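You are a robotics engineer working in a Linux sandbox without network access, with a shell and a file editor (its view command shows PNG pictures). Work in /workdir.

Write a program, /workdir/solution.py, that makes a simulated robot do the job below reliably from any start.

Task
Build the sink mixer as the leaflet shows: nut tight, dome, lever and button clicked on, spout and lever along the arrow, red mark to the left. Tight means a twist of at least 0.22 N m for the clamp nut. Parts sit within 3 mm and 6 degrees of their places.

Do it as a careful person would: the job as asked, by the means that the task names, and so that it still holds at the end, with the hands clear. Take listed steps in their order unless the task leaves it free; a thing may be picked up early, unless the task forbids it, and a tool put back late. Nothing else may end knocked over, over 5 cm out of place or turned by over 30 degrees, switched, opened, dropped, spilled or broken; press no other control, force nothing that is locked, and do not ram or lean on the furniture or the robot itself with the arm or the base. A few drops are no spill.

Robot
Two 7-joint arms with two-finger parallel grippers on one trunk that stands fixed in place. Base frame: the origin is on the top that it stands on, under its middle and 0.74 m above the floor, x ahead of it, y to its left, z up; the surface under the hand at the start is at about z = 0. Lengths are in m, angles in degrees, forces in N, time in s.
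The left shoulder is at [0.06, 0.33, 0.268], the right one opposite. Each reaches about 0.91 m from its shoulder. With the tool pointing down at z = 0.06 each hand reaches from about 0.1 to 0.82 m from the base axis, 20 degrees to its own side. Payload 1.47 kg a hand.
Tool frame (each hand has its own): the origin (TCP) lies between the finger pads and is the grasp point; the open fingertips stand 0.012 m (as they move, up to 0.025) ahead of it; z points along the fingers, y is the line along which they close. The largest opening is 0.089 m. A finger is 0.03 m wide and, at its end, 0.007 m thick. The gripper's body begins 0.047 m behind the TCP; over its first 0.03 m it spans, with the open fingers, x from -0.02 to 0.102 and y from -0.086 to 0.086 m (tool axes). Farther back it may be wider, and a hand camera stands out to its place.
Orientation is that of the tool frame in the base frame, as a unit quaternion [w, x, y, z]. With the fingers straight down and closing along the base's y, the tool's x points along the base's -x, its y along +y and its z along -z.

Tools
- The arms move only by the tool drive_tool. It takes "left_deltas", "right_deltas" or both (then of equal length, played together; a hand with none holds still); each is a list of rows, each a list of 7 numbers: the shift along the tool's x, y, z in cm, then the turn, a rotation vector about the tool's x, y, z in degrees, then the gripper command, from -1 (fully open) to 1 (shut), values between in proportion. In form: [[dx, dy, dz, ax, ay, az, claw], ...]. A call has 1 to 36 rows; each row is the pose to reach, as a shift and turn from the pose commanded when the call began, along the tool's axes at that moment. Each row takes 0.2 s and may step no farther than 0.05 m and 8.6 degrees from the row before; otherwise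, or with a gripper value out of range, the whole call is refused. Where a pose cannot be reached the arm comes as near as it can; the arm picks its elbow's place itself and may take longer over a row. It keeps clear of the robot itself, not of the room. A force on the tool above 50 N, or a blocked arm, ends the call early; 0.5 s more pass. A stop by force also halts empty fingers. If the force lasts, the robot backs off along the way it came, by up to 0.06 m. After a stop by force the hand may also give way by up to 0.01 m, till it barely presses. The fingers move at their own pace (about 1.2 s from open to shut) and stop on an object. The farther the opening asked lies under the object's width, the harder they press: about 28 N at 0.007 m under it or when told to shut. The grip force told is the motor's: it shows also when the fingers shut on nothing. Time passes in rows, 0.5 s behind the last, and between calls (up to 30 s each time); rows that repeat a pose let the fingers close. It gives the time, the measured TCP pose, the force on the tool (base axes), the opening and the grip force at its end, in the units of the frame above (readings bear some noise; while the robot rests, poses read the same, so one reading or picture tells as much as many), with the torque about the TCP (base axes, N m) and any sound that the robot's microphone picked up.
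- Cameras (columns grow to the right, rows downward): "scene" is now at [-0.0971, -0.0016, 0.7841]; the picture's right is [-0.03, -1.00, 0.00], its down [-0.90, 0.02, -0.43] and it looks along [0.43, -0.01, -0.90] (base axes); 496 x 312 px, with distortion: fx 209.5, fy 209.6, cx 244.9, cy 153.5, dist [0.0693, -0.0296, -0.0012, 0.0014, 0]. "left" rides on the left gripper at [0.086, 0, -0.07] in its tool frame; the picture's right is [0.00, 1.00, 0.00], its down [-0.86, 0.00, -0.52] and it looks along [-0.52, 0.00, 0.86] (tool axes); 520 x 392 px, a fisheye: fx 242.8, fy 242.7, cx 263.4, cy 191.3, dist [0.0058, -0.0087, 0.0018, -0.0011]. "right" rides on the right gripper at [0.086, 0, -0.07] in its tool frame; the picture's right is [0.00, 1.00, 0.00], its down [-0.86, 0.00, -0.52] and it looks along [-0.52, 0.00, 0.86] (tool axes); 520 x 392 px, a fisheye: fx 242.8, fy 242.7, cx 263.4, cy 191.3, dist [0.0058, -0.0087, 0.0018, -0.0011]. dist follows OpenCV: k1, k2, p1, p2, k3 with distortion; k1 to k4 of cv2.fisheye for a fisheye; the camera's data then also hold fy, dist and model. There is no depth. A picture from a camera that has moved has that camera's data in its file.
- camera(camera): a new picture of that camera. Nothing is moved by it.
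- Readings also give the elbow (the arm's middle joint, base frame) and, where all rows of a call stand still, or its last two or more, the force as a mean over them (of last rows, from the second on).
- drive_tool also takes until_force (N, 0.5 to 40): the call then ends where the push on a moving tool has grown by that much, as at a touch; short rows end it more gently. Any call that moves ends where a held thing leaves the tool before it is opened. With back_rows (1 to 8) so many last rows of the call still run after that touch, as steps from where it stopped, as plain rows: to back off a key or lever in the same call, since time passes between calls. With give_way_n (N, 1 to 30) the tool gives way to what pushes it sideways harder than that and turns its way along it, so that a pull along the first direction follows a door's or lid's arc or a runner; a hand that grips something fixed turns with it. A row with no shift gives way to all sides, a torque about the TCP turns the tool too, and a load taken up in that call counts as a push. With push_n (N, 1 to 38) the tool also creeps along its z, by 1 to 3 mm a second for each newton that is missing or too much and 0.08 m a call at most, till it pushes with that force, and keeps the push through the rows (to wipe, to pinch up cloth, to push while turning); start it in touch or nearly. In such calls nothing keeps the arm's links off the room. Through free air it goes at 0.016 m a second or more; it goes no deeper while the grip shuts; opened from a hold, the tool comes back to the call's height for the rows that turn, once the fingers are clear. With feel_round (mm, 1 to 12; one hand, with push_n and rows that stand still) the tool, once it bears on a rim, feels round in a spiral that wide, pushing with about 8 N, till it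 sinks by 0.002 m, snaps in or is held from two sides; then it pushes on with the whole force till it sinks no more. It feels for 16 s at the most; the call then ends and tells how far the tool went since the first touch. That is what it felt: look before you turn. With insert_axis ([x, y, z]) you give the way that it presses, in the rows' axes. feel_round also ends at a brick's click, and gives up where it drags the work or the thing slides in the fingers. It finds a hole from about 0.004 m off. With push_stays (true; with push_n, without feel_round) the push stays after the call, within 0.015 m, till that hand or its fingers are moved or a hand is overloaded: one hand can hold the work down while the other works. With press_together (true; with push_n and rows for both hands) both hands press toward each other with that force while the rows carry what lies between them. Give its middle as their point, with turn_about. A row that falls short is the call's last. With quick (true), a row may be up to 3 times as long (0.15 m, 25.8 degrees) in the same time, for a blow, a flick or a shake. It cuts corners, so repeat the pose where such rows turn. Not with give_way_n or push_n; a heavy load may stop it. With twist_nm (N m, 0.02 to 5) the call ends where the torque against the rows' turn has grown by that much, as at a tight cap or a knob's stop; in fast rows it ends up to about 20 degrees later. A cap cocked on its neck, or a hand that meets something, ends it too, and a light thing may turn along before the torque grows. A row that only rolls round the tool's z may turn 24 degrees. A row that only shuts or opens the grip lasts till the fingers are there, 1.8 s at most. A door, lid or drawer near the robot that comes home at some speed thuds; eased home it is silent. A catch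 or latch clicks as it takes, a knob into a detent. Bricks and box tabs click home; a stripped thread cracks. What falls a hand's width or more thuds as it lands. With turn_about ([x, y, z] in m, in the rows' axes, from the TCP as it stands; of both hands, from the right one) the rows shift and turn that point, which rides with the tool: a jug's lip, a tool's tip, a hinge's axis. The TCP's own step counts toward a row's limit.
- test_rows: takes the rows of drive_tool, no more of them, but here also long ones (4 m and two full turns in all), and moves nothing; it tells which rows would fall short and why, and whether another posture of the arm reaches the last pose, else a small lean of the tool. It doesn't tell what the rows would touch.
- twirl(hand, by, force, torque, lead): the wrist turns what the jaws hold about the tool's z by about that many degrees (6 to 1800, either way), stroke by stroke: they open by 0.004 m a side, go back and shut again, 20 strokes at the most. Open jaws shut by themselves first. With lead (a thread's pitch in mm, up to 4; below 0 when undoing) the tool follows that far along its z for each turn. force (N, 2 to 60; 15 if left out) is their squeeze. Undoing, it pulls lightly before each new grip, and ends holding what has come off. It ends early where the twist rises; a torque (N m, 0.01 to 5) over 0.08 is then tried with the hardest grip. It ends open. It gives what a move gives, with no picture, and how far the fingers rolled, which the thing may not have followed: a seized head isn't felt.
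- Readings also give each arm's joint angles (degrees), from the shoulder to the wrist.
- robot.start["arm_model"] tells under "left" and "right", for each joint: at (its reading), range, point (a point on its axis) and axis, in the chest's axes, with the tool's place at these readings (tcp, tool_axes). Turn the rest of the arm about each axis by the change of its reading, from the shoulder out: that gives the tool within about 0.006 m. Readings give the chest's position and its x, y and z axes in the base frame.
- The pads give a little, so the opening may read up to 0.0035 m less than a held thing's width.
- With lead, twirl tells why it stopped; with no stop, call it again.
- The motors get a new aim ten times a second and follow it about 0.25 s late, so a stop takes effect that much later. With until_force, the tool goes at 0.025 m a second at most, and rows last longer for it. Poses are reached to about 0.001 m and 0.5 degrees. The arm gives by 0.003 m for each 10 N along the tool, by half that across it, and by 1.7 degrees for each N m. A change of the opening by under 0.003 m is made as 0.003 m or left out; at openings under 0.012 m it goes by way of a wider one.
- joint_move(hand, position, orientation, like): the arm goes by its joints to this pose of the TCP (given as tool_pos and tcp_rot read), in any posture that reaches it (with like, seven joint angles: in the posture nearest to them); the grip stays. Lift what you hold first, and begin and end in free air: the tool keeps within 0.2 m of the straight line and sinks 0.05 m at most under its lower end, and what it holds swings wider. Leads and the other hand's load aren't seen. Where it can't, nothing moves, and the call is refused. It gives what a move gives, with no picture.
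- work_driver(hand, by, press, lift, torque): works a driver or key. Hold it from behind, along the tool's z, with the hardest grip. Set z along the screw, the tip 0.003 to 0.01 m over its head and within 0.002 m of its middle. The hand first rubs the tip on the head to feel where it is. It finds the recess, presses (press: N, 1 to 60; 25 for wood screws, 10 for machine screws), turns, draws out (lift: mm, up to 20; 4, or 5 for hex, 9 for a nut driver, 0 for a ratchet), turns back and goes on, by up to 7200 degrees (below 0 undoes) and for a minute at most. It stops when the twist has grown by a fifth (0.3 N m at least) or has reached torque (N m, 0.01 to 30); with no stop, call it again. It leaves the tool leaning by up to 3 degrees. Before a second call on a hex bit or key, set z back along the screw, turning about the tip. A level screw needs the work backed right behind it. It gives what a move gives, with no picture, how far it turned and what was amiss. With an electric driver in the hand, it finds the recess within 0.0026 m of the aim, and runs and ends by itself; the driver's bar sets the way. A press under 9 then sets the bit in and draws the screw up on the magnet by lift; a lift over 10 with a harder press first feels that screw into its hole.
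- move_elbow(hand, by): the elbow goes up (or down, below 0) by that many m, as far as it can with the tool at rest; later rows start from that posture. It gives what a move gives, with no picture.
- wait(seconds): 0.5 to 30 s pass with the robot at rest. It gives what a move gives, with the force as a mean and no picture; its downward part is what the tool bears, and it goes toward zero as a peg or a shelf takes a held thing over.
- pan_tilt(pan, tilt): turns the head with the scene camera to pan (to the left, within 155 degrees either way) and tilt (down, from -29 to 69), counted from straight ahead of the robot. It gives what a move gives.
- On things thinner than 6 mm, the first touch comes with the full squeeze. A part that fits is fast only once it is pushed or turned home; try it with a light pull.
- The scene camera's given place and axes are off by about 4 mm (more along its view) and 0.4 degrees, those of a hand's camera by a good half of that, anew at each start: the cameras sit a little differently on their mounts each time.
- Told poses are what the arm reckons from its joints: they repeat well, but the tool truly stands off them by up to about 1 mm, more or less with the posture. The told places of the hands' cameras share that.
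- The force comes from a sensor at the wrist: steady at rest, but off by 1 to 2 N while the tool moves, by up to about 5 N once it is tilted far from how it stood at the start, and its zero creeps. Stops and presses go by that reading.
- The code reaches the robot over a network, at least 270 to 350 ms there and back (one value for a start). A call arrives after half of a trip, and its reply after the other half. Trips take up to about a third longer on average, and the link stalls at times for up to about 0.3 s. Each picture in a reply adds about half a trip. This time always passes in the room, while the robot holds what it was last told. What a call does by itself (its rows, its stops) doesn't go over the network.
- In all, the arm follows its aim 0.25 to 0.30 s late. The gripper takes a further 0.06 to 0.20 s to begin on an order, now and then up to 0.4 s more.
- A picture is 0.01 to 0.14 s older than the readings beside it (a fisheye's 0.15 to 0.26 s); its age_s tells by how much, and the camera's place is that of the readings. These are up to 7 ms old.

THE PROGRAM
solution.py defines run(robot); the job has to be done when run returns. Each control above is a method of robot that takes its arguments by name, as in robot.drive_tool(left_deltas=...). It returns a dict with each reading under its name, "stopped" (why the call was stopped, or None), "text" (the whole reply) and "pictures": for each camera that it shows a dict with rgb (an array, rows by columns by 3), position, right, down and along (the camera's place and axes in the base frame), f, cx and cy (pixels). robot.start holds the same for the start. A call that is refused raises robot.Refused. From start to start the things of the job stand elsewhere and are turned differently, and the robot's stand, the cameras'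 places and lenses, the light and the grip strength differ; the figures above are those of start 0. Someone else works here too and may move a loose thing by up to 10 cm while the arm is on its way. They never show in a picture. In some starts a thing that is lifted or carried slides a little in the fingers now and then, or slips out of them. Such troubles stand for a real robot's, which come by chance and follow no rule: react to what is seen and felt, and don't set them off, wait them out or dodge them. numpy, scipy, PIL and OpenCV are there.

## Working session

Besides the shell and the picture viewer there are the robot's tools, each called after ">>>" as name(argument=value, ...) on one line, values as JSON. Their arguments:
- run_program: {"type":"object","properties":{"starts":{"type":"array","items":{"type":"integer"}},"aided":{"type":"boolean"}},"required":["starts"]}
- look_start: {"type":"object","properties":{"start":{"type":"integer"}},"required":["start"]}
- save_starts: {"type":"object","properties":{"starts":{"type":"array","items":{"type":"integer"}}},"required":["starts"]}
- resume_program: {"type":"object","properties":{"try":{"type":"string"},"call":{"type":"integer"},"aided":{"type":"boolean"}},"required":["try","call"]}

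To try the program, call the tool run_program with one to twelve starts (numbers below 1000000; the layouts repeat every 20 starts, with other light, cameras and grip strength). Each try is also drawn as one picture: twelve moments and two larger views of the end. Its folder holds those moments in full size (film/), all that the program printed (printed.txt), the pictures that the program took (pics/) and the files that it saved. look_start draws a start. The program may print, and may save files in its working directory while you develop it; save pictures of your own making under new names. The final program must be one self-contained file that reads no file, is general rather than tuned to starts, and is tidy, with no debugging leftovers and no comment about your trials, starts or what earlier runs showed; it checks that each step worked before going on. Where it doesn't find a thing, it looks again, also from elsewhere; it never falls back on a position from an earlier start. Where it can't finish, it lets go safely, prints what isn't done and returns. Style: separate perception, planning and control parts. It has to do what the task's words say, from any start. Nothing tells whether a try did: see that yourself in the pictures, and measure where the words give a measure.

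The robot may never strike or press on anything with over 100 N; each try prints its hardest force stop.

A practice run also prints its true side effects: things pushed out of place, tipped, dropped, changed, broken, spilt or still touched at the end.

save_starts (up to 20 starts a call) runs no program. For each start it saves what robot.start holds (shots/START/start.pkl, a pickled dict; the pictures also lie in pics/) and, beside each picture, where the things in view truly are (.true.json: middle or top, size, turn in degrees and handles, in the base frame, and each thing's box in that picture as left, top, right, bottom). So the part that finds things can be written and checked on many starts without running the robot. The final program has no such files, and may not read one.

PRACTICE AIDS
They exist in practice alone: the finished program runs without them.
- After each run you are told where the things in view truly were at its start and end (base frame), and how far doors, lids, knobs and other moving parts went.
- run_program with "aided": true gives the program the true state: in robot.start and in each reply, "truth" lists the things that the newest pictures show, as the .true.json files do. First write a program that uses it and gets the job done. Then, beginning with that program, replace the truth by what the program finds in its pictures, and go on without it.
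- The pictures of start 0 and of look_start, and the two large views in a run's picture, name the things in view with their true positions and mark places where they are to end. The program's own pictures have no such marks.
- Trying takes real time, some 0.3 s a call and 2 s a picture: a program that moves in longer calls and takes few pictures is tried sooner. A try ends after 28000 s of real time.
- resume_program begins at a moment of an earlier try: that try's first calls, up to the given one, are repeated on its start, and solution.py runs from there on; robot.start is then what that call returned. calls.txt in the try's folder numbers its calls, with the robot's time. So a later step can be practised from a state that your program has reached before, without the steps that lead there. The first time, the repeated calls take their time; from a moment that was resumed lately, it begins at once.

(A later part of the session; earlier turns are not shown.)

```bash
cd /workdir; cat src/c_perception.py
```

```text
# ======================================================================================
# Perception
# ======================================================================================

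HOUSING_ROWS = 322, 378  # the gripper's white housing may show from the first row on and fills the second
LENS_RADIUS = 250        # pixels of the fisheye's image circle that are used
PAINTS = ("chrome", "white", "plate", "cream", "brass", "blue", "red", "black")


def camera_pose(picture):
    axes = np.column_stack([picture["right"], picture["down"], picture["along"]])
    return make_pose(picture["position"], Rotation.from_matrix(axes).as_matrix())


@dataclass(eq=False)
class Camera:
    """How a hand camera sits: as told in the tool frame, and its measured departure from that."""
    mount: np.ndarray
    error: np.ndarray = field(default_factory=lambda: np.zeros(6))


def paint_maps(colour):
    """How much each pixel of a white-balanced picture looks like each of the PAINTS."""
    red, green, blue = np.moveaxis(np.log(colour + 0.03), -1, 0)
    cool, light = blue - red, colour.mean(-1)
    grey = ramp(cool, -0.28, -0.1) * ramp(cool, 0.5, 0.3)
    return np.stack([grey * ramp(light, 0.25, 0.45), grey * ramp(light, 0.5, 0.8),
                     grey * ramp(light, 0.8, 0.6), ramp(light, 0.7, 1.0), ramp(green - blue, 0.4, 0.65),
                     ramp(cool, 0.2, 0.5), ramp(red - green, 0.25, 0.5), ramp(light, 0.35, 0.2)], -1)


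def gradients(colour):
    """How hue and lightness change along the picture's rows and down its columns, against the light there."""
    red, green, blue = np.moveaxis(cv2.GaussianBlur(colour, (0, 0), 0.6), -1, 0)
    channels = np.stack([1.5 * (blue - red), 1.5 * (red - green), green], -1)
    window = cv2.getStructuringElement(cv2.MORPH_ELLIPSE, (7, 7))
    light = (cv2.dilate(green, window) + cv2.erode(green, window))[..., None] / 2 + 0.25
    return [cv2.Sobel(channels, cv2.CV_32F, *order, scale=1 / 8) / light for order in ((1, 0), (0, 1))]


def lookup(image, pixels):
    flat = pixels.reshape(-1, pixels.shape[-2], 2).astype(np.float32)
    return cv2.remap(image, flat, None, cv2.INTER_LINEAR).reshape(pixels.shape[:-1] + image.shape[2:])


class View:
    """One picture of a hand camera, with the fingers that stand in it."""

    def __init__(self, picture, camera, tcp, opening):
        self.camera = camera
        self.picture, self.opening = picture, opening  # dev
        self.tool = make_pose(tcp, (camera_pose(picture) @ invert(camera.mount))[:3, :3])
        self.fingers = Thing(Model("fingers", finger_solids(opening)), self.tool)
        self.focal = np.array([picture["f"], picture["fy"]])
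        self.centre = np.array([picture["cx"], picture["cy"]])
        self.distortion = np.r_[1, picture["dist"]][::-1]
        rgb = np.asarray(picture["rgb"], np.float32)
        white = np.median(rgb[HOUSING_ROWS[1]:, 220:300], (0, 1))
        self.colour = rgb / (170 * white / white.mean())
        self.paints, self.gradients = paint_maps(self.colour), gradients(self.colour)

    @property
    def pose(self):
        return self.tool @ self.camera.mount @ nudge(self.camera.error)

    @property
    def eye(self):
        return self.pose[:3, 3]

    def project(self, points):
        seen = apply(invert(self.pose), points)
        radius = norm(seen[..., :2]) + 1e-12
        angle = np.arctan2(radius, seen[..., 2])
        scale = angle * np.polyval(self.distortion, angle ** 2) / radius
        return self.centre + self.focal * seen[..., :2] * scale[..., None]

    def sees(self, points, things):
        pixels = self.project(points)
        seen = (norm(pixels - self.centre) < LENS_RADIUS) & (pixels[:, 1] > 4) & (pixels[:, 1] < HOUSING_ROWS[0])
        for thing in (self.fingers, *things):
            seen[seen] = ~thing.hides(points[seen], self.eye)
        return seen

    def edges(self, thing, others):
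        """The thing's visible edge samples in its own frame: rows of a point and a direction."""
        edges = thing.model.edges(apply(invert(thing.pose), self.eye))
        return edges[self.sees(apply(thing.pose, edges[:, :3]), (thing, *others))]

    def trace(self, pose, edges):
        """Where edge samples fall in the picture, and the direction across them there."""
        pixels = self.project(apply(pose, edges[:, :3]))
        along = self.project(apply(pose, edges[:, :3] + 0.1 * MM * edges[:, 3:])) - pixels
        return pixels, along[..., ::-1] * (-1, 1) / norm(along)[..., None]

    def contrast(self, pixels, across):
        """How much of an edge there is at the pixels that runs square to the given directions."""
        dx, dy = (lookup(image, pixels) for image in self.gradients)
        cos, sin = across[..., :1], across[..., 1:]
        return (norm(dx * cos + dy * sin) - norm(dy * cos - dx * sin)).clip(0)

    def nearest_edges(self, pose, edges, reach):
        """For each edge sample the likeliest edge within so many pixels: place, direction across, weight."""
        pixels, across = self.trace(pose, edges)
        steps = np.linspace(-reach, reach, 25)
        profile = self.contrast(pixels[:, None] + steps[:, None] * across[:, None], across[:, None])
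        before, middle, after = profile[:, :-2], profile[:, 1:-1], profile[:, 2:]
        peaks = (middle > before) & (middle >= after)
        merit = peaks * clarity(middle) * np.exp(-(steps[1:-1] / reach) ** 2)
        best = merit.argmax(1)
        return pixels + steps[best + 1, None] * across, across, merit.max(1)


def clarity(contrast):
    """From 0 for grain and noise to 1 for a plain edge."""
    return contrast ** 2 / (contrast ** 2 + 0.04 ** 2)


def edge_support(views, thing, others=()):
    """The share of the thing's visible edges that the pictures show, nearer pictures counting more."""
    shown = total = 1e-9
    for view in views:
        edges = view.edges(thing, others)
        if len(edges):
            weight = norm(view.eye - thing.position) ** -2
            shown += weight * view.nearest_edges(thing.pose, edges, 1.2)[2].sum()
            total += weight * len(edges)
    return shown / total if total > 1 else 0.0


def paint_evidence(views, thing, others):
    """How well the thing's visible paints show in the pictures, each paint counting the same."""
    points, _, paints = thing.model.skin
    points, total = apply(thing.pose, points), 0
    for view in views:
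        seen = view.sees(points, (thing, *others))
        shown = lookup(view.paints, view.project(points))
        for paint in set(paints):
            total += ((shown[:, PAINTS.index(paint)] - 0.25) * seen)[paints == paint].mean()
    return total


def best_edges(views, thing, ranges, others=(), frame=None):
    """The thing, nudged by that mix of six ranges (in the frame, else its own) whose edges show best."""
    frame = thing.pose if frame is None else frame
    poses = frame @ np.array([nudge(change) for change in product(*ranges)]) @ invert(frame) @ thing.pose
    score = np.zeros(len(poses))
    for view in views:
        edges = view.edges(thing, others)
        if len(edges):
            score += clarity(view.contrast(*view.trace(poses, edges))).sum(1) / norm(view.eye - thing.position) ** 2
    return Thing(thing.model, poses[score.argmax()]) if score.any() else thing


def around(reach, step):
    count = round(reach / step)
    return np.arange(-count, count + 1) * step


def fit_edges(views, thing, leeway, others=(), frame=None, camera=None, reaches=(4, 3, 2, 2, 1.5, 1.5)):
    """The thing, moved till its edges lie on those in the pictures.

    leeway tells how far it may be off in each of the six ways of nudge, in the given frame or
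    else its own. If a camera is given, how that sits is measured along with it.
    """
    frame = thing.pose if frame is None else frame
    leeway = np.r_[leeway, (3, 3, 4, 0.3, 0.3, 0.3) if camera else (0,) * 6]
    free = np.flatnonzero(leeway)
    change = np.r_[np.zeros(6), camera.error if camera else np.zeros(6)]

    def moved(change):
        if camera:
            camera.error = change[6:]
        return Thing(thing.model, frame @ nudge(change[:6]) @ invert(frame) @ thing.pose)

    def misses(change):
        pose = moved(change).pose
        return np.concatenate([((view.project(apply(pose, edges[:, :3])) - found) * across).sum(1)
                               for view, edges, found, across, _ in matches])

    visible = [(view, edges) for view in views if len(edges := view.edges(thing, others))]
    for reach in reaches if visible else ():
        matches = [(view, edges, *view.nearest_edges(moved(change).pose, edges, reach)) for view, edges in visible]
        miss = misses(change)
        slopes = np.column_stack([(misses(change + 0.01 * np.eye(12)[i]) - miss) / 0.01 for i in free])
        merit, step = np.concatenate([match[-1] for match in matches]), np.zeros(len(free))
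        for _ in range(5):
            weighted = slopes.T * merit / (1 + ((miss + slopes @ step) / (0.3 * reach)) ** 2)
            step = -np.linalg.solve(weighted @ slopes + np.diag(leeway[free] ** -2.0),
                                    weighted @ miss + change[free] / leeway[free] ** 2)
        change[free] += step
    return moved(change)


class Overview:
    """Pictures laid onto level planes, to search a stretch of the table for a model's paints."""
    COARSE = 5

    def __init__(self, views, low, high, cell, screens=()):
        self.views, self.cell, self.screens, self.levels = views, cell, screens, {}
        counts = np.ceil((np.asarray(high) - low) / cell / self.COARSE).astype(int)
        self.coarse = low + (np.moveaxis(np.indices(counts), 0, -1) + 0.5) * self.COARSE * cell
        self.grid = self.enlarged(self.coarse)

    def enlarged(self, image):
        return cv2.resize(image.astype(np.float32), None, fx=self.COARSE, fy=self.COARSE)

    def level(self, height):
        """The maps of all paints at about this height, as the nearest pictures show them."""
        index = round(height / self.cell)
        if index not in self.levels:
            points = np.dstack([self.coarse, np.full(self.coarse.shape[:2], index * self.cell)])
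            paints, total = 0, 1e-6
            for view in self.views:
                seen = view.sees(points.reshape(-1, 3), self.screens).reshape(points.shape[:2])
                weight = (self.enlarged(seen) > 0.99) * self.enlarged(norm(points - view.eye) ** -4)
                paints = paints + lookup(view.paints, self.enlarged(view.project(points))) * weight[..., None]
                total = total + weight
            self.levels[index] = np.moveaxis(paints, -1, 0) / total
        return self.levels[index]

    def scores(self, marks, margin):
        """For each cell, the weighted sum of the paints that lie at the marks round it."""
        points, paints, weights = marks
        rows, columns = np.array(self.grid.shape[:2]) - 2 * margin
        total = np.zeros((rows, columns), np.float32)
        cells = np.round(points[:, :2] / self.cell).astype(int) + margin
        for (i, j), height, paint, weight in zip(cells, points[:, 2], paints, weights):
            total += np.float32(weight) * self.level(height)[paint, i:i + rows, j:j + columns]
        return total

    def search(self, model, rest, headings=None, count=4):
        """The best places for a model that lies in the pose rest, turned any way: (score, thing) pairs."""
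        points, paints, weights = stencil(model, rest)
        middle = np.r_[(points[:, :2].min(0) + points[:, :2].max(0)) / 2, 0]
        radius = norm((points - middle)[:, :2]).max()
        if headings is None:
            upright = model.round and abs(rest[2, 2]) > 0.99
            headings = [0] if upright else spread(0, 360, min(30, np.degrees(2.5 * self.cell / radius)))
        margin = int(radius / self.cell) + 1
        maps = np.array([self.scores(((points - middle) @ spin("z", angle).T, paints, weights), margin)
                         for angle in headings])
        best, found = maps.max(0), []
        for _ in range(count):
            i, j = np.unravel_index(best.argmax(), best.shape)
            place = make_pose(np.r_[self.grid[i + margin, j + margin], 0], spin("z", headings[maps[:, i, j].argmax()]))
            found.append((float(best[i, j]), Thing(model, place @ shifted(rest, -middle))))
            cv2.circle(best, (int(j), int(i)), int(0.02 / self.cell), -1, -1)
        return found


def stencil(model, rest):
    """Marks for a lying model: its paints where it shows from above, and their lack just beside it."""
    points, normals, paints = model.skin
    points, footprint = apply(rest, points), apply(rest, model.points)[:, :2]
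    shown = (normals @ rest[2, :3] > 0.5) & ~Thing(model, rest).hides(points, np.array([0, 0, 99.0]))
    random = np.random.default_rng(0)
    inner = random.permutation(np.flatnonzero(shown))[:120]
    points, paints = points[inner], np.array([PAINTS.index(paint) for paint in paints[inner]])
    beside = random.uniform(footprint.min(0) - 0.015, footprint.max(0) + 0.015, (4000, 2))
    gap = cdist(beside, footprint).min(1) - model.step
    beside = beside[(gap > 2 * MM) & (gap < 7 * MM)][:len(points)]
    heights = points[cdist(beside, points[:, :2]).argmin(1), 2]
    return (np.r_[points, np.c_[beside, heights]], np.r_[paints, paints[:len(beside)]],
            np.r_[np.full(len(points), 1 / len(points)), np.full(len(beside), -1 / len(beside))])


def nearest_views(views, thing, others, count=4):
    points = thing.points[::10]
    return sorted(views, key=lambda view: -view.sees(points, others).mean() / norm(view.eye - thing.position))[:count]


def settle(views, thing, others):
    """A roughly known thing that lies on something level, measured closely."""
    views, level = nearest_views(views, thing, others), make_pose(thing.position)
    thing = best_edges(views, thing, (around(9, 1.5), around(9, 1.5), [0], [0], [0], [0]), others, level)
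    if thing.model in (CARTRIDGE, BUTTON):
        turns = [Thing(thing.model, thing.pose @ nudge((0, 0, 0, 0, 0, angle))) for angle in range(0, 360, 6)]
        thing = max(turns, key=lambda turn: paint_evidence(views, turn, others))
    return fit_edges(views, thing, (3, 3, 0, 0, 0, 0 if thing.model.round else 4), others, make_pose(thing.position))


def find_body(views):
    overview = Overview(views, np.array([-0.05, -0.55]), (0.85, 0.55), 6 * MM)
    score, body = overview.search(BODY, np.eye(4), count=1)[0]
    body = fit_edges(views, body, (10, 10, 0, 0, 0, 5), reaches=(20, 14, 10, 8, 5))
    return body if score > 0.5 else None


def calibrate(views, body):
    """Measures how the views' camera sits, and returns the body as that camera's arm reckons it."""
    body = fit_edges(views, body, (10, 10, 0, 0, 0, 5), reaches=(12, 8, 5))
    body = fit_edges(views, body, (10, 10, 0, 0, 0, 5), camera=views[0].camera, reaches=(6, 5, 4, 3, 2, 1.5, 1.5))
    return body if edge_support(views, body) > 0.35 else None


def find_leaflet(views, body):
    """The leaflet, which stands somewhere behind the body and faces the robot."""
    overview = Overview(views, body.position[:2] - (0.15, 0.6), body.position[:2] + (0.65, 0.6), 6 * MM, [body])
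    found = overview.search(LEAFLET_FOOT, np.eye(4), headings=around(24, 2), count=6)
    upright = make_pose(axes=spin("x", 90))
    fits = [fit_edges(views, Thing(LEAFLET, foot.pose @ upright), (15, 0, 15, 0, 3, 0), [body], reaches=(12, 8, 5, 3, 2))
            for _, foot in found]
    support, best = max((edge_support(views, fit, [body]), index) for index, fit in enumerate(fits))
    return fits[best] if support > 0.2 else None


def overlaps(thing, other):
    points = thing.points
    return (other.distance(points[points[:, 2] > points[:, 2].mean()]) < 3 * MM).mean() > 0.2


def find_part(overview, model, rests, known):
    """The best-fitting thing of this model that lies in one of the given ways, apart from known things."""
    found = [pair for rest in rests for pair in overview.search(model, rest, count=6)]
    found = [(score, thing) for score, thing in sorted(found, key=lambda pair: -pair[0])
             if score > 0.3 and not any(overlaps(thing, other) for other in known)]
    best, merit = None, 0.2
    for score, thing in found[:4]:
        if score > 0.75 * found[0][0] or not best:
            thing = settle(overview.views, thing, known)
            support = edge_support(nearest_views(overview.views, thing, known), thing, known)
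            LOG("cand", model.name, round(score, 2), round(support, 2), thing.position * 1000, round(heading(thing.pose[:, 0]), 1))
            if support > 0.3 and score * support > merit:
                best, merit = thing, score * support
    return best


def find_again(views, thing, others):
    """The thing measured anew, if it still lies about where it did."""
    thing = settle(views, thing, others)
    support = edge_support(nearest_views(views, thing, others), thing, others)
    LOG("again", thing.model.name, round(support, 2))
    return thing if support > 0.3 else None


def find_rest(rings):
    """The wooden rest, where two slip rings still lie on it."""
    first, second = (ring.position for ring in rings)
    if min(first[2], second[2]) > 0.01 and norm(first - second) < 0.1:
        return Thing(RING_REST, make_pose((first + second) * (0.5, 0.5, 0), spin("z", heading(first - second))))


def measure_body(view, body, others):
    """The body as the arm reckons it in its present posture."""
    return fit_edges([view], body, (0.7, 0.7, 0.7, 0.1, 0.1, 0.1), others, make_pose(view.tool[:3, 3]),
                     reaches=(3, 2, 1.5, 1.5))


def measure_held(view, thing, others):
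    """Where a held thing is that was expected at its pose; it may have slid and swung between the pads."""
    pads = make_pose(thing.position, view.tool[:3, :3])
    twist = 0 if thing.model.round else 3
    kept = fit_edges([view], thing, (2, 0.5, 0.25, 0.2, 0.3, twist), others, pads)
    slid = best_edges([view], thing, (around(15, 1), [0], around(15, 1.5), [0], around(15, 3), [0]), others, pads)
    slid = fit_edges([view], slid, (3, 0.5, 3, 0.2, 3, twist), others, make_pose(slid.position, view.tool[:3, :3]))
    supports = [edge_support([view], fit, others) for fit in (kept, slid)]
    LOG("held", thing.model.name, np.round(supports, 2), *(offset(pads, make_pose(f.position, f.pose[:3, :3] @ thing.pose[:3, :3].T @ pads[:3, :3])) for f in (kept, slid)))
    if max(supports) > 0.22:
        return slid if supports[1] > 1.2 * supports[0] or norm(kept.position - thing.position) > 2 * MM else kept


def measure_seated(views, thing, others, reach):
    """A part on the mixer, which may have stayed up to reach above its expected pose; None if it doesn't show."""
    twist = 0 if thing.model.round else 5
    kept = fit_edges(views, thing, (0.3, 0.3, 1, 0.5, 0.5, twist), others, reaches=(3, 2, 1.5, 1.5))
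    high = max((Thing(thing.model, raised(thing.pose, height)) for height in np.arange(0, reach, 2 * MM)),
               key=lambda candidate: edge_support(views, candidate, others))
    high = best_edges(views, high, (around(8, 2),) * 3 + (around(20, 10),) * 2 + ([0],), others)
    high = fit_edges(views, high, (2, 2, 2, 5, 5, twist), others)
    supports = [edge_support(views, fit, others) for fit in (kept, high)]
    LOG("seated", thing.model.name, np.round(supports, 2), offset(thing.pose, kept.pose), offset(thing.pose, high.pose))
    if max(supports) > 0.25:
        return high if supports[1] > 1.25 * supports[0] else kept


def rests(part, levels, fallen=False):
    """The poses in which the part can lie on these levels."""
    falls = [spin("y", pitch) @ spin("x", roll) for roll, pitch in part.falls if fallen]
    ways = [np.eye(4)] + [make_pose((0, 0, -(part.model.points @ axes[2]).min()), axes) for axes in falls]
    return [raised(way, level) for level in levels for way in ways]


class Scene:
    """What is known of the table."""

    def __init__(self):
        self.bodies = {}        # for each arm, the mixer's body as that arm reckons it
        self.fixtures = list(ROBOT_FIXTURES)
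        self.loose = {}         # the parts that are still to be built in
        self.built = {}         # the parts on the mixer, with their poses in the body's frame

    def mixer(self, hand="left", without=None):
        body = self.bodies[hand]
        return [body] + [Thing(part.model, body.pose @ pose) for part, pose in self.built.items() if part is not without]

    def others(self, part, hand="left"):
        """Everything on the table but the part."""
        loose = [thing for other, thing in self.loose.items() if other is not part]
        return self.mixer(hand, part) + self.fixtures + loose

    def top(self, without=None):
        """The height of the mixer's highest point."""
        return max(thing.points[:, 2].max() for thing in self.mixer(without=without))

    def mount(self, part, height, yaw=0):
        self.loose.pop(part, None)
        self.built[part] = make_pose((0, 0, height), spin("z", yaw))

    def overview(self, views):
        return Overview(views, np.array([-0.1, -0.75]), (0.85, 0.75), 3 * MM, self.mixer() + self.fixtures)

    def take_stock(self, views):
        """Finds the parts as they were laid out, the largest first."""
        overview = self.overview(views)
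        for part in sorted(PARTS, key=lambda part: -len(part.model.points) * part.model.step ** 2):
            ways = rests(part, (0.018, 0) if part.model is SLIP_RING else (0,))
            if thing := find_part(overview, part.model, ways, self.others(part)):
                self.loose[part] = thing
        rings = [thing for thing in self.loose.values() if thing.model is SLIP_RING]
        if len(rings) == 2 and (rest := find_rest(rings)):
            self.fixtures.append(rest)

    def follow(self, part, view, hand):
        """Measures a loose part anew from close by; tells whether it is still where it was."""
        before, others = self.loose.pop(part), self.others(part, hand)
        middle = before.points[:, :2].mean(0)
        reach = norm(before.points[:, :2] - middle).max() + 0.12
        overview = Overview([view], middle - reach, middle + reach, 2.5 * MM, self.mixer(hand))
        ways = [shifted(before.pose, before.position * (-1, -1, 0))] + rests(part, (0,) if before.position[2] else ())
        found = filter(None, (find_again([view], before, others), find_part(overview, part.model, ways, others)))
        thing = max(found, key=lambda thing: edge_support([view], thing, others), default=None)
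        SAVE("look " + part.model.name, view=view, thing=thing, before=before, others=others)
        if not thing:
            raise Lost(f"the {part.model.name} is no longer where it was seen", before.position)
        self.loose[part] = thing
        change = offset(before.pose, thing.pose)
        LOG("closely", part.model.name, change)
        return norm(change[:3]) < 6 and norm(change[3:]) < 12

    def recover(self, part, views):
        """Looks for a part that may have fallen, after seeing which of the others are still in their places."""
        overview = self.overview(views)
        self.loose.pop(part, None)
        moved = [other for other, thing in self.loose.items() if not find_again(views, thing, self.others(other))]
        LOG("moved", [other.model.name for other in moved])
        for missing in (*moved, part):
            ways = rests(missing, (0, 0.015, 0.03), fallen=True)
            if thing := find_part(overview, missing.model, ways, self.others(missing)):
                self.loose[missing] = thing
        SAVE("search " + part.model.name, views=views, thing=self.loose.get(part), others=self.others(part))
```

```bash
cd /workdir; cat src/d_planning.py src/e_control.py
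```

```text
# ======================================================================================
# Planning
# ======================================================================================

SHOULDERS = {"left": np.array([0.06, 0.33, 0.268]), "right": np.array([0.06, -0.33, 0.268])}
UPPER_ARM, FOREARM, WRIST = np.array([[0.0525, 0, 0.293], [-0.0775, 0, 0.3425], [-0.076, 0, 0.2468]])
JOINT_RANGES = np.array([[-160, 160], [-110, 110], [-110, 110], [30, 174], [-110, 110], [0, 170], [-167, 167]])
MIRROR = {"left": -1, "right": 1}
OTHER = {"left": "right", "right": "left"}
LEANS = (0, 15, -15, 25, -30, -45)
TRAVEL_HEIGHT = 0.28    # an empty hand clears everything on the table
LOOK_HEIGHT = 0.08      # above a grasp
HOVER = 0.02            # above the mixer
MEETING = np.array([0.45, 0, 0.36])     # where one hand gives a part to the other
STANDOFF = 0.1


def pointing_down(yaw, lean=0):
    """Tool axes with the camera opposite the heading yaw; a positive lean lowers the camera's side."""
    return spin("z", yaw) @ spin("y", -lean) @ np.diag([-1.0, 1.0, -1.0])


def backed(pose, distance):
    return pose @ make_pose((0, 0, -distance))


def tool_pose(hand, joints):
    s, q = MIRROR[hand], joints
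    upper = spin("z", s * q[0]) @ spin("y", q[1]) @ spin("z", s * q[2])
    lower = upper @ spin("y", q[3])
    wrist = lower @ spin("z", s * q[4]) @ spin("y", q[5])
    return make_pose(SHOULDERS[hand] + upper @ UPPER_ARM + lower @ FOREARM + wrist @ WRIST,
                     wrist @ spin("z", s * q[6] - 180))


def posture(hand, pose):
    """Joint angles that reach the pose with the elbow up and the wrist least twisted, or None."""
    s = MIRROR[hand]
    q7, back = np.array(list(product(range(-166, 167, 2), (1, -1)))).T
    wrist = pose[:3, :3] @ spin("z", 180 - s * q7)
    span = pose[:3, 3] - wrist @ WRIST - SHOULDERS[hand]
    local = np.einsum("nji,nj->ni", wrist, span)
    upper, lower = norm(UPPER_ARM), norm(FOREARM)
    with np.errstate(invalid="ignore"):
        bend = np.arccos((norm(span) ** 2 - upper ** 2 - lower ** 2) / (2 * upper * lower))
        q4 = np.degrees(bend + np.arcsin(UPPER_ARM[0] / upper) - np.arcsin(FOREARM[0] / lower))
        arm = spin("y", -q4) @ UPPER_ARM + FOREARM
        q5 = np.degrees(np.arcsin(-local[:, 1] / arm[:, 0]))
    q6 = np.degrees(np.arctan2(arm[:, 0] * np.cos(np.radians(q5)), arm[:, 2]) - np.arctan2(local[:, 0], local[:, 2]))
    shoulder = wrist @ spin("y", -q6) @ spin("z", -q5) @ spin("y", -q4)
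    q2 = back * np.degrees(np.arccos(np.clip(shoulder[:, 2, 2], -1, 1)))
    q1 = np.degrees(np.arctan2(back * shoulder[:, 1, 2], back * shoulder[:, 0, 2]))
    q3 = np.degrees(np.arctan2(back * shoulder[:, 2, 1], -back * shoulder[:, 2, 0]))
    joints = np.c_[s * q1, q2, s * q3, q4, s * q5, wrap(q6), q7]
    joints = joints[np.all((joints > JOINT_RANGES[:, 0]) & (joints < JOINT_RANGES[:, 1]), 1)]
    return joints[np.argmin(abs(joints[:, 2]) + abs(joints[:, 4]))] if len(joints) else None


def strain(hand, poses):
    """A cost for following the poses in turn; infinite if one is out of reach or the wrist would jump."""
    joints = [posture(hand, pose) for pose in poses]
    if any(row is None for row in joints) or abs(np.diff(joints, axis=0))[:, 4:].max() > 60:
        return np.inf
    worst = abs(np.array(joints)).max(0)
    return 4 * ramp(worst[6], 140, 167) + 3 * ramp(worst[3], 160, 174) + ((worst[[2, 4]] / 30) ** 2).sum()


def from_shoulder(hand, position):
    return (position - SHOULDERS[hand]) * (1, 1, 0)


def remoteness(hand, position):
    """A cost for working at this place with this hand: far from its shoulder, or near the other arm."""
    return 6 * norm(from_shoulder(hand, position)) + 30 * ramp(norm(from_shoulder(OTHER[hand], position)), 0.3, 0.2)


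def stage_over(hand, pose):
    """Where an empty hand arrives from afar: above the pose, though not too near its own shoulder."""
    away = from_shoulder(hand, pose[:3, 3])
    return shifted(pose, away * max(0, 0.3 / norm(away) - 1) + (0, 0, max(0, TRAVEL_HEIGHT - pose[2, 3])))


class Obstacles:
    """Points on all the things that a hand and its load have to keep clear of."""

    def __init__(self, things):
        points = np.concatenate([thing.points for thing in things])
        self.points = points[np.unique(np.round(points / (2.5 * MM)), axis=0, return_index=True)[1]]

    def gap(self, *things):
        gaps = [0.05]
        for thing in things:
            points, own = apply(invert(thing.pose), self.points), thing.model.points
            near = points[np.all((points > own.min(0) - 0.03) & (points < own.max(0) + 0.03), 1)]
            gaps += [thing.model.distance(near).min()] if len(near) else []
        return min(gaps)


def sweep(start, end, turn):
    """Poses at the start's height that lead to above the end, turning about the vertical on the way."""
    way = (end - start)[:3, 3] * (1, 1, 0)
    count = int(max(norm(way) / 0.025, abs(turn) / 8)) + 1
    return [shifted(turned(start, turn * share), way * share) for share in np.linspace(0, 1, count + 1)]


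def route(start, end, turn, hand, load, obstacles):
    """A carrying path that rises just as far as it has to; the load's pose is given in the tool frame."""
    path, height = [], 0.025
    for pose in sweep(start, end, turn):
        while height < 0.3:
            lifted = raised(pose, height)
            if obstacles.gap(Thing(hand, lifted), Thing(load.model, lifted @ load.pose)) > 0.9 * HOVER:
                break
            height += 0.01
        if path and lifted[2, 3] > path[-1][2, 3] + MM:
            path.append(raised(path[-1], lifted[2, 3] - path[-1][2, 3]))
        path.append(lifted)
    return path + [end]


@dataclass(eq=False)
class Transfer:
    """How a hand takes a part and where it goes with it."""
    hand: str
    grip: np.ndarray        # the tool's pose in the part's frame
    width: float
    opening: float
    cost: float
    turn: float = 0.0       # of the part, on the way
    path: tuple = ()        # the tool's way in outline, from the grasp on
    meeting: np.ndarray = None      # a fallen part's pose where the other hand takes it
    relay: "Transfer" = None        # how that hand takes it


def grips(part):
    """The ways to hold an upright part: (cost, width, the tool's pose in the part's frame)."""
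    for hold in part.holds:
        for yaw, lean in product((0, 180) if hold.along else range(0, 360, 15), LEANS):
            axes = pointing_down(yaw, lean)
            off_centre = 0 if hold.along else 9 * MM * np.sign(lean)
            corner = (15 * MM - abs(off_centre)) * abs(np.sin(np.radians(lean)))
            tips = np.array([hold.along, 0, hold.tips + corner]) - axes[:, 0] * off_centre
            cost = hold.cost + abs(lean) / 5 + (0 if part.facing is None else abs(wrap(yaw - part.facing)) / 30)
            yield cost, hold.width, make_pose(tips - axes[:, 2] * fingertip(hold.width), axes)


def pinches(part, thing):
    """The ways to hold a fallen part from above, in the form that grips gives."""
    down = -thing.pose[2, :3]
    for pinch in part.pinches:
        lines = np.outer((1, -1), pinch.across) if pinch.across else spin("z", range(0, 360, 15))[:, :, 1]
        for across, lean, depth in product(lines[abs(lines @ down) < 0.2], LEANS, (7, 5, 3, 1)):
            ahead = unit(down - across * (across @ down))
            axes = np.column_stack([np.cross(across, ahead), across, ahead]) @ spin("y", lean)
            tips = np.array([pinch.along, 0, pinch.height]) + ahead * depth * MM
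            yield abs(lean) / 5 - depth / 2, pinch.width, make_pose(tips - axes[:, 2] * fingertip(pinch.width), axes)


def grasps(choices, thing, obstacles, failed=()):
    """Transfers for those choices of a grip that have room and are unlike the failed ones, the cheapest first."""
    itself, found = Obstacles([thing]), []
    for cost, width, grip in choices:
        pose = thing.pose @ grip
        closed = Thing(hand_model(width + 0.004), pose)
        if not 0.5 * MM < itself.gap(closed) < 3 * MM or closed.points[:, 2].min() < 0:
            continue
        for room, cramped in ((0.018, 0), (0.008, 3)):
            hand = hand_model(width + room)
            gap = min(obstacles.gap(Thing(hand, raised(pose, height))) for height in (0, 0.04, LOOK_HEIGHT))
            if gap > 2.5 * MM and itself.gap(Thing(hand, pose)) > 2 * MM:
                cost += cramped + 6 * ramp(gap, 0.012, 0.002)
                found += [Transfer(side, grip, width, width + room, cost + remoteness(side, pose[:3, 3]))
                          for side in HANDS
                          if not any(side == tried and abs(offset(pose, other)).max() < 20 for tried, other in failed)]
                break
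    return sorted(found, key=lambda transfer: transfer.cost)


def cheapest(transfers, thing, obstacles, onward):
    """The best of the transfers, each completed in the ways that onward yields; None if none can be followed."""
    best, least = None, np.inf
    for transfer in transfers:
        if transfer.cost >= least:
            break
        grasp = thing.pose @ transfer.grip
        stage = stage_over(transfer.hand, grasp)
        halfway = Thing(hand_model(transfer.opening), (stage + raised(grasp, LOOK_HEIGHT)) / 2)
        if obstacles.gap(halfway) > 5 * MM and strain(transfer.hand, [stage, grasp]) < np.inf:
            for whole in onward(transfer, grasp):
                whole.cost += strain(whole.hand, [stage, *whole.path]) if whole.cost < least else 0
                if whole.cost < least:
                    best, least = whole, whole.cost
    return best


def plan_transfer(part, thing, goal, obstacles, failed):
    """How to bring an upright part to the goal pose."""
    needed = float(wrap(heading(goal[:, 0]) - heading(thing.pose[:, 0])))

    def onward(transfer, grasp):
        for turn in (0, 45, -45, 90, -90) if part.model.round else (needed, needed - np.copysign(360, needed)):
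            end = make_pose(goal[:3, 3], spin("z", heading(thing.pose[:, 0]) + turn)) @ transfer.grip
            if obstacles.gap(Thing(hand_model(transfer.width + 0.01), end)) > 2 * MM:
                path = (grasp, *sweep(raised(grasp, 0.04), end, turn)[::3], raised(end, 0.1), end)
                yield replace(transfer, turn=turn, path=path, cost=transfer.cost + abs(turn) / 90)

    return cheapest(grasps(grips(part), thing, obstacles, failed), thing, obstacles, onward)


def plan_swivel(spout, thing, turn, obstacles, failed):
    """How to swing the built-in spout round by its far end."""
    def onward(transfer, grasp):
        path = [turned(thing.pose, angle) @ transfer.grip for angle in np.linspace(0, turn, 12)]
        hand = hand_model(transfer.opening)
        if obstacles.gap(*(Thing(hand, pose) for pose in path + [raised(path[-1], LOOK_HEIGHT)])) > 5 * MM:
            yield replace(transfer, path=tuple(path))

    choices = grips(replace(spout, holds=(Hold(0.024, 0.024, along=0.135),), facing=None))
    return cheapest(grasps(choices, thing, obstacles, failed), thing, obstacles, onward)


def meetings(left, right):
    """Poses of a part in which the two hands, with these grips on it, come from their own sides."""
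    across = unit(right[:3, 2] - left[:3, 2])
    up = unit(np.cross(across, left[:3, 0] + left[:3, 1] / 3))
    for roll in range(0, 360, 20):
        axes = spin("y", roll) @ np.array([np.cross(across, up), across, up])
        if (axes @ left[:3, 2])[2] < 0.05 and (axes @ right[:3, 2])[2] < 0.05:
            yield make_pose(MEETING - axes @ (left + right)[:3, 3] / 2, axes)


def plan_righting(part, thing, obstacles, failed):
    """How to pick a fallen part up and give it to the other hand, which can then hold it upright."""
    takes = [take for take in sorted(grips(part), key=lambda take: take[0]) if abs(take[2][2, 2]) > 0.99]

    def onward(transfer, grasp):
        giver = Obstacles([Thing(hand_model(transfer.width + room), transfer.grip) for room in (0, 0.01)])
        for cost, width, grip in takes:
            gap = giver.gap(*(Thing(hand_model(width + room), backed(grip, distance))
                              for room, distance in ((0, 0), (0.014, 0), (0.014, 0.02), (0.014, 0.05))))
            if gap > 2 * MM:
                both = {transfer.hand: transfer.grip, OTHER[transfer.hand]: grip}
                options = [(sum(strain(hand, [backed(pose @ both[hand], STANDOFF), pose @ both[hand]])
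                                for hand in HANDS), pose) for pose in meetings(both["left"], both["right"])]
                effort, meeting = min(options, key=lambda option: option[0], default=(np.inf, None))
                cost += transfer.cost + 3 * ramp(gap, 0.01, 0.002) + effort / 10
                yield replace(transfer, cost=cost, path=(grasp,), meeting=meeting,
                              relay=Transfer(OTHER[transfer.hand], grip, width, width + 0.014, 0))

    return cheapest(grasps(pinches(part, thing), thing, obstacles, failed)[:24], thing, obstacles, onward)


def free_spot(hand, tool, load, opening, obstacles):
    """Where to stand a held part, with room round it: the tool's pose there and its turn on the way."""
    now = tool @ load.pose
    spots = product(np.arange(0.2, 0.53, 0.04), np.arange(-0.44, 0.45, 0.04), (0, 45, -45, 90, -90, 135, -135))
    spots = [(np.array([x, y, 0]), turn) for x, y, turn in spots if norm(from_shoulder(hand, (x, y, 0))) > 0.28]
    spots.sort(key=lambda spot: remoteness(hand, spot[0]) + 6 * norm(spot[0] - now[:3, 3]) + abs(spot[1]) / 60)
    for room in (0.028, 0.008):
        for place, turn in spots:
            stood = Thing(load.model, make_pose(place, spin("z", heading(now[:, 0]) + turn)))
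            end = stood.pose @ invert(load.pose)
            if (obstacles.gap(stood) > room
                    and obstacles.gap(*(Thing(hand_model(opening), raised(end, z)) for z in (0, 0.05, 0.1))) > room / 2
                    and strain(hand, [*sweep(tool, end, turn)[::3], end]) < 8):
                return end, turn
    raise Trouble(f"there is no free place for the {load.model.name}")


# ======================================================================================
# Control
# ======================================================================================

WIDEST = 0.0887         # the opening of a gripper
GIVE = 0.13 * MM        # how far the arm gives sideways for each newton


class Arm:
    """One arm with its gripper, camera, wrist sensor and the microphone."""

    def __init__(self, robot, hand):
        self.robot, self.hand, self.reading = robot, hand, dict(robot.start)
        self.camera = Camera(invert(self.pose) @ camera_pose(robot.start["pictures"][hand]))
        self.aim, self.claw = self.pose, -1.0       # what the arm and its fingers were last told
        self.load = None                            # the held thing, with its pose in the tool frame
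        self.load_width = 0.0
        self.clicked = False

    def read(self, name):
        return np.array(self.reading[f"{self.hand}_{name}"], float)

    @property
    def pose(self):
        return make_pose(self.read("tool_pos"), Rotation.from_quat(np.roll(self.read("tcp_rot"), -1)).as_matrix())

    @property
    def opening(self):
        return float(self.read("width"))

    @property
    def carried(self):
        return Thing(self.load.model, self.pose @ self.load.pose)

    def call(self, control, aim=None, **arguments):
        """Calls a control that moves the arm to aim, if that is known; returns why it stopped early, if it did."""
        try:
            reply = getattr(self.robot, control)(**arguments)
        except self.robot.Refused as refusal:
            LOG("   refused", control, refusal)
            raise Refusal(f"the {self.hand} arm refused a move: {refusal}") from None
        self.reading.update(reply)
        self.aim = self.pose if aim is None or reply["stopped"] else aim
        self.clicked |= any("snap" in row or "click" in row for row in reply["text"].split("\n") if "heard" in row)
        LOG("  ", self.hand[0], control[:5], self.reading["clock"], self.read("tool_pos") * 1000, "e", (self.pose - self.aim)[:3, 3] * 1000, "w", self.opening, "F", self.read("wrist_force"), {k: v for k, v in arguments.items() if k[-6:] != "deltas" and k not in ("hand", "position", "orientation", "like", "insert_axis")} or "", [r[:130] for r in reply["text"].split("\n") if r and "joints allow" not in r and not r.startswith(("left_", "right_", "clock", "chest", "head "))] or "")
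        if self.load and (self.opening < self.load_width - 0.005 or "left the tool" in (reply["stopped"] or "")):
            lost, self.load = self.carried, None
            raise Lost(f"the {lost.model.name} slipped out of the fingers", lost.position)
        return reply["stopped"]

    def look(self):
        reply = self.robot.camera(camera=self.hand)
        reply["pictures"][self.hand]["truth"] = reply.get("truth")  # dev
        return View(reply["pictures"][self.hand], self.camera, self.read("tool_pos"), self.opening)

    def deltas(self, poses):
        rows = [[*(offset(self.aim, pose) * (0.1, 0.1, 0.1, 1, 1, 1)).tolist(), self.claw] for pose in poses]
        return {f"{self.hand}_deltas": rows}

    def rows(self, poses, **options):
        return self.call("drive_tool", None if "push_n" in options else poses[-1], **self.deltas(poses), **options)

    def reaches(self, path):
        """Whether the robot finds that the arm could follow the path."""
        text = self.robot.test_rows(**self.deltas(path))["text"]
        LOG("   test", text[:200])
        return "fall short" not in text

    def drive(self, path, step, **options):
        """Follows the path in rows of at most this step; returns why it stopped early, if it did."""
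        poses = [self.aim]
        for pose in path:
            start, change = poses[-1], offset(poses[-1], pose)
            count = int(max(norm(change[:3]) * MM / step, norm(change[3:]) / 7.5)) + 1
            poses += [start @ nudge(change * (index + 1) / count) for index in range(count)]
        for first in range(1, len(poses), 22):
            batch = poses[first:first + 22]
            if stopped := self.rows(batch + batch[-1:], **options):
                return stopped
            miss = offset(self.pose, batch[-1])
            if norm(miss[:3]) > 5 or norm(miss[3:]) > 1.5:
                self.aim = self.pose
                return "it fell short"

    def move(self, *path, step=0.035):
        if stopped := self.drive(path, step):
            raise Trouble(f"the {self.hand} arm was stopped: {stopped}")

    def align(self, pose):
        """Comes down on to a pose; the arm would leave a small step sideways undone."""
        self.move(raised(pose, 0.005), pose, step=0.02)

    def creep(self, pose, step=0.003, force=5):
        """Moves slowly to the pose or to a touch; tells whether it got there, or very nearly."""
        self.drive([pose], step, until_force=force)
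        return norm(self.pose[:3, 3] - pose[:3, 3]) < 2.5 * MM

    def rise(self, height):
        """Goes straight up; fingers that come off something may end a move early."""
        for _ in range(3):
            if self.aim[2, 3] > height - MM or not self.drive([raised(self.aim, height - self.aim[2, 3])], 0.025):
                return
        raise Trouble(f"the {self.hand} arm could not rise")

    def swing(self, pose):
        """Goes to a pose through free air, joint by joint."""
        joints = posture(self.hand, pose)
        if joints is None:
            raise Trouble(f"a pose is beyond the {self.hand} arm's reach")
        self.take_posture(joints)

    def take_posture(self, joints, splits=3):
        """Goes to a posture, in halves where the whole way is refused."""
        pose, now = tool_pose(self.hand, joints), self.read("joint angles")
        turn = np.roll(Rotation.from_matrix(pose[:3, :3]).as_quat(), 1)
        try:
            if stopped := self.call("joint_move", pose, hand=self.hand, position=pose[:3, 3].tolist(),
                                    orientation=turn.tolist(), like=joints.tolist()):
                raise Trouble(f"the {self.hand} arm was stopped: {stopped}")
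        except Refusal:
            if not splits:
                raise
            self.take_posture((now + joints) / 2, splits - 1)
            self.take_posture(joints, splits - 1)

    def ascend(self):
        """Goes up to the travelling height."""
        if self.pose[2, 3] < TRAVEL_HEIGHT - 0.01:
            self.rise(0.1)
            self.move(stage_over(self.hand, self.aim))

    def travel(self, pose):
        """Takes the empty hand to a pose by way of the travelling height."""
        self.ascend()
        self.swing(stage_over(self.hand, pose))
        if norm(self.pose[:3, 3] - pose[:3, 3]) > 0.005:
            self.move(pose)

    def open(self, opening):
        self.load = None
        claw = float(np.clip(1 - 2 * opening / WIDEST, -1, 1))
        if claw != self.claw:
            self.claw = claw
            self.rows([self.aim])

    def grasp(self, thing, transfer):
        """Shuts the fingers on the thing, which they centre between them."""
        self.open(0)
        if abs(self.opening - transfer.width) > 0.004:
            self.open(transfer.opening)
            raise Trouble(f"the fingers did not shut on the {thing.model.name}")
        pose = invert(self.pose) @ thing.pose
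        pose[1, 3] -= (pose @ transfer.grip)[1, 3]
        self.load, self.load_width = Thing(thing.model, pose), self.opening

    def release(self):
        self.open(self.load_width + 0.012)

    def downward(self):
        return (-self.pose[2, :3]).tolist()

    def feel(self):
        """Feels round with the held part, which bears on a rim, till it sinks in."""
        self.rows([self.aim] * 4, push_n=8, feel_round=3, insert_axis=self.downward())

    def wriggle(self, degrees):
        """Turns the held part about its axis under a light push."""
        about = make_pose(self.carried.position)
        turns = [about @ make_pose(axes=spin("z", angle)) @ invert(about) @ self.aim
                 for angle in np.linspace(0, degrees, abs(degrees) + 1)]
        self.rows(turns + turns[-1:] * 3, push_n=5, insert_axis=self.downward())

    def press(self, limit):
        """Pushes straight down from a touch, a little harder each time, till it clicks or the force is at the limit."""
        start, free, push = self.aim, self.read("wrist_force"), np.zeros(3)
        while not self.clicked and push[2] < limit and self.aim[2, 3] > start[2, 3] - 0.03:
            step = np.r_[push[:2] * GIVE, -np.clip((limit - push[2]) / 6, 1.1, 2.2) * MM]
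            if self.rows([shifted(self.aim, step)] * 2):
                break
            push = self.read("wrist_force") - free
        self.drive([start], 0.004)

    def twirl(self, degrees, torque):
        """Turns what stands between the fingers clockwise; tells whether the twist rose to the torque."""
        stopped = self.call("twirl", hand=self.hand, by=degrees, force=20, torque=torque, lead=np.copysign(2, degrees))
        self.claw = float(1 - 2 * self.opening / WIDEST)
        return "torque" in (stopped or "")
```

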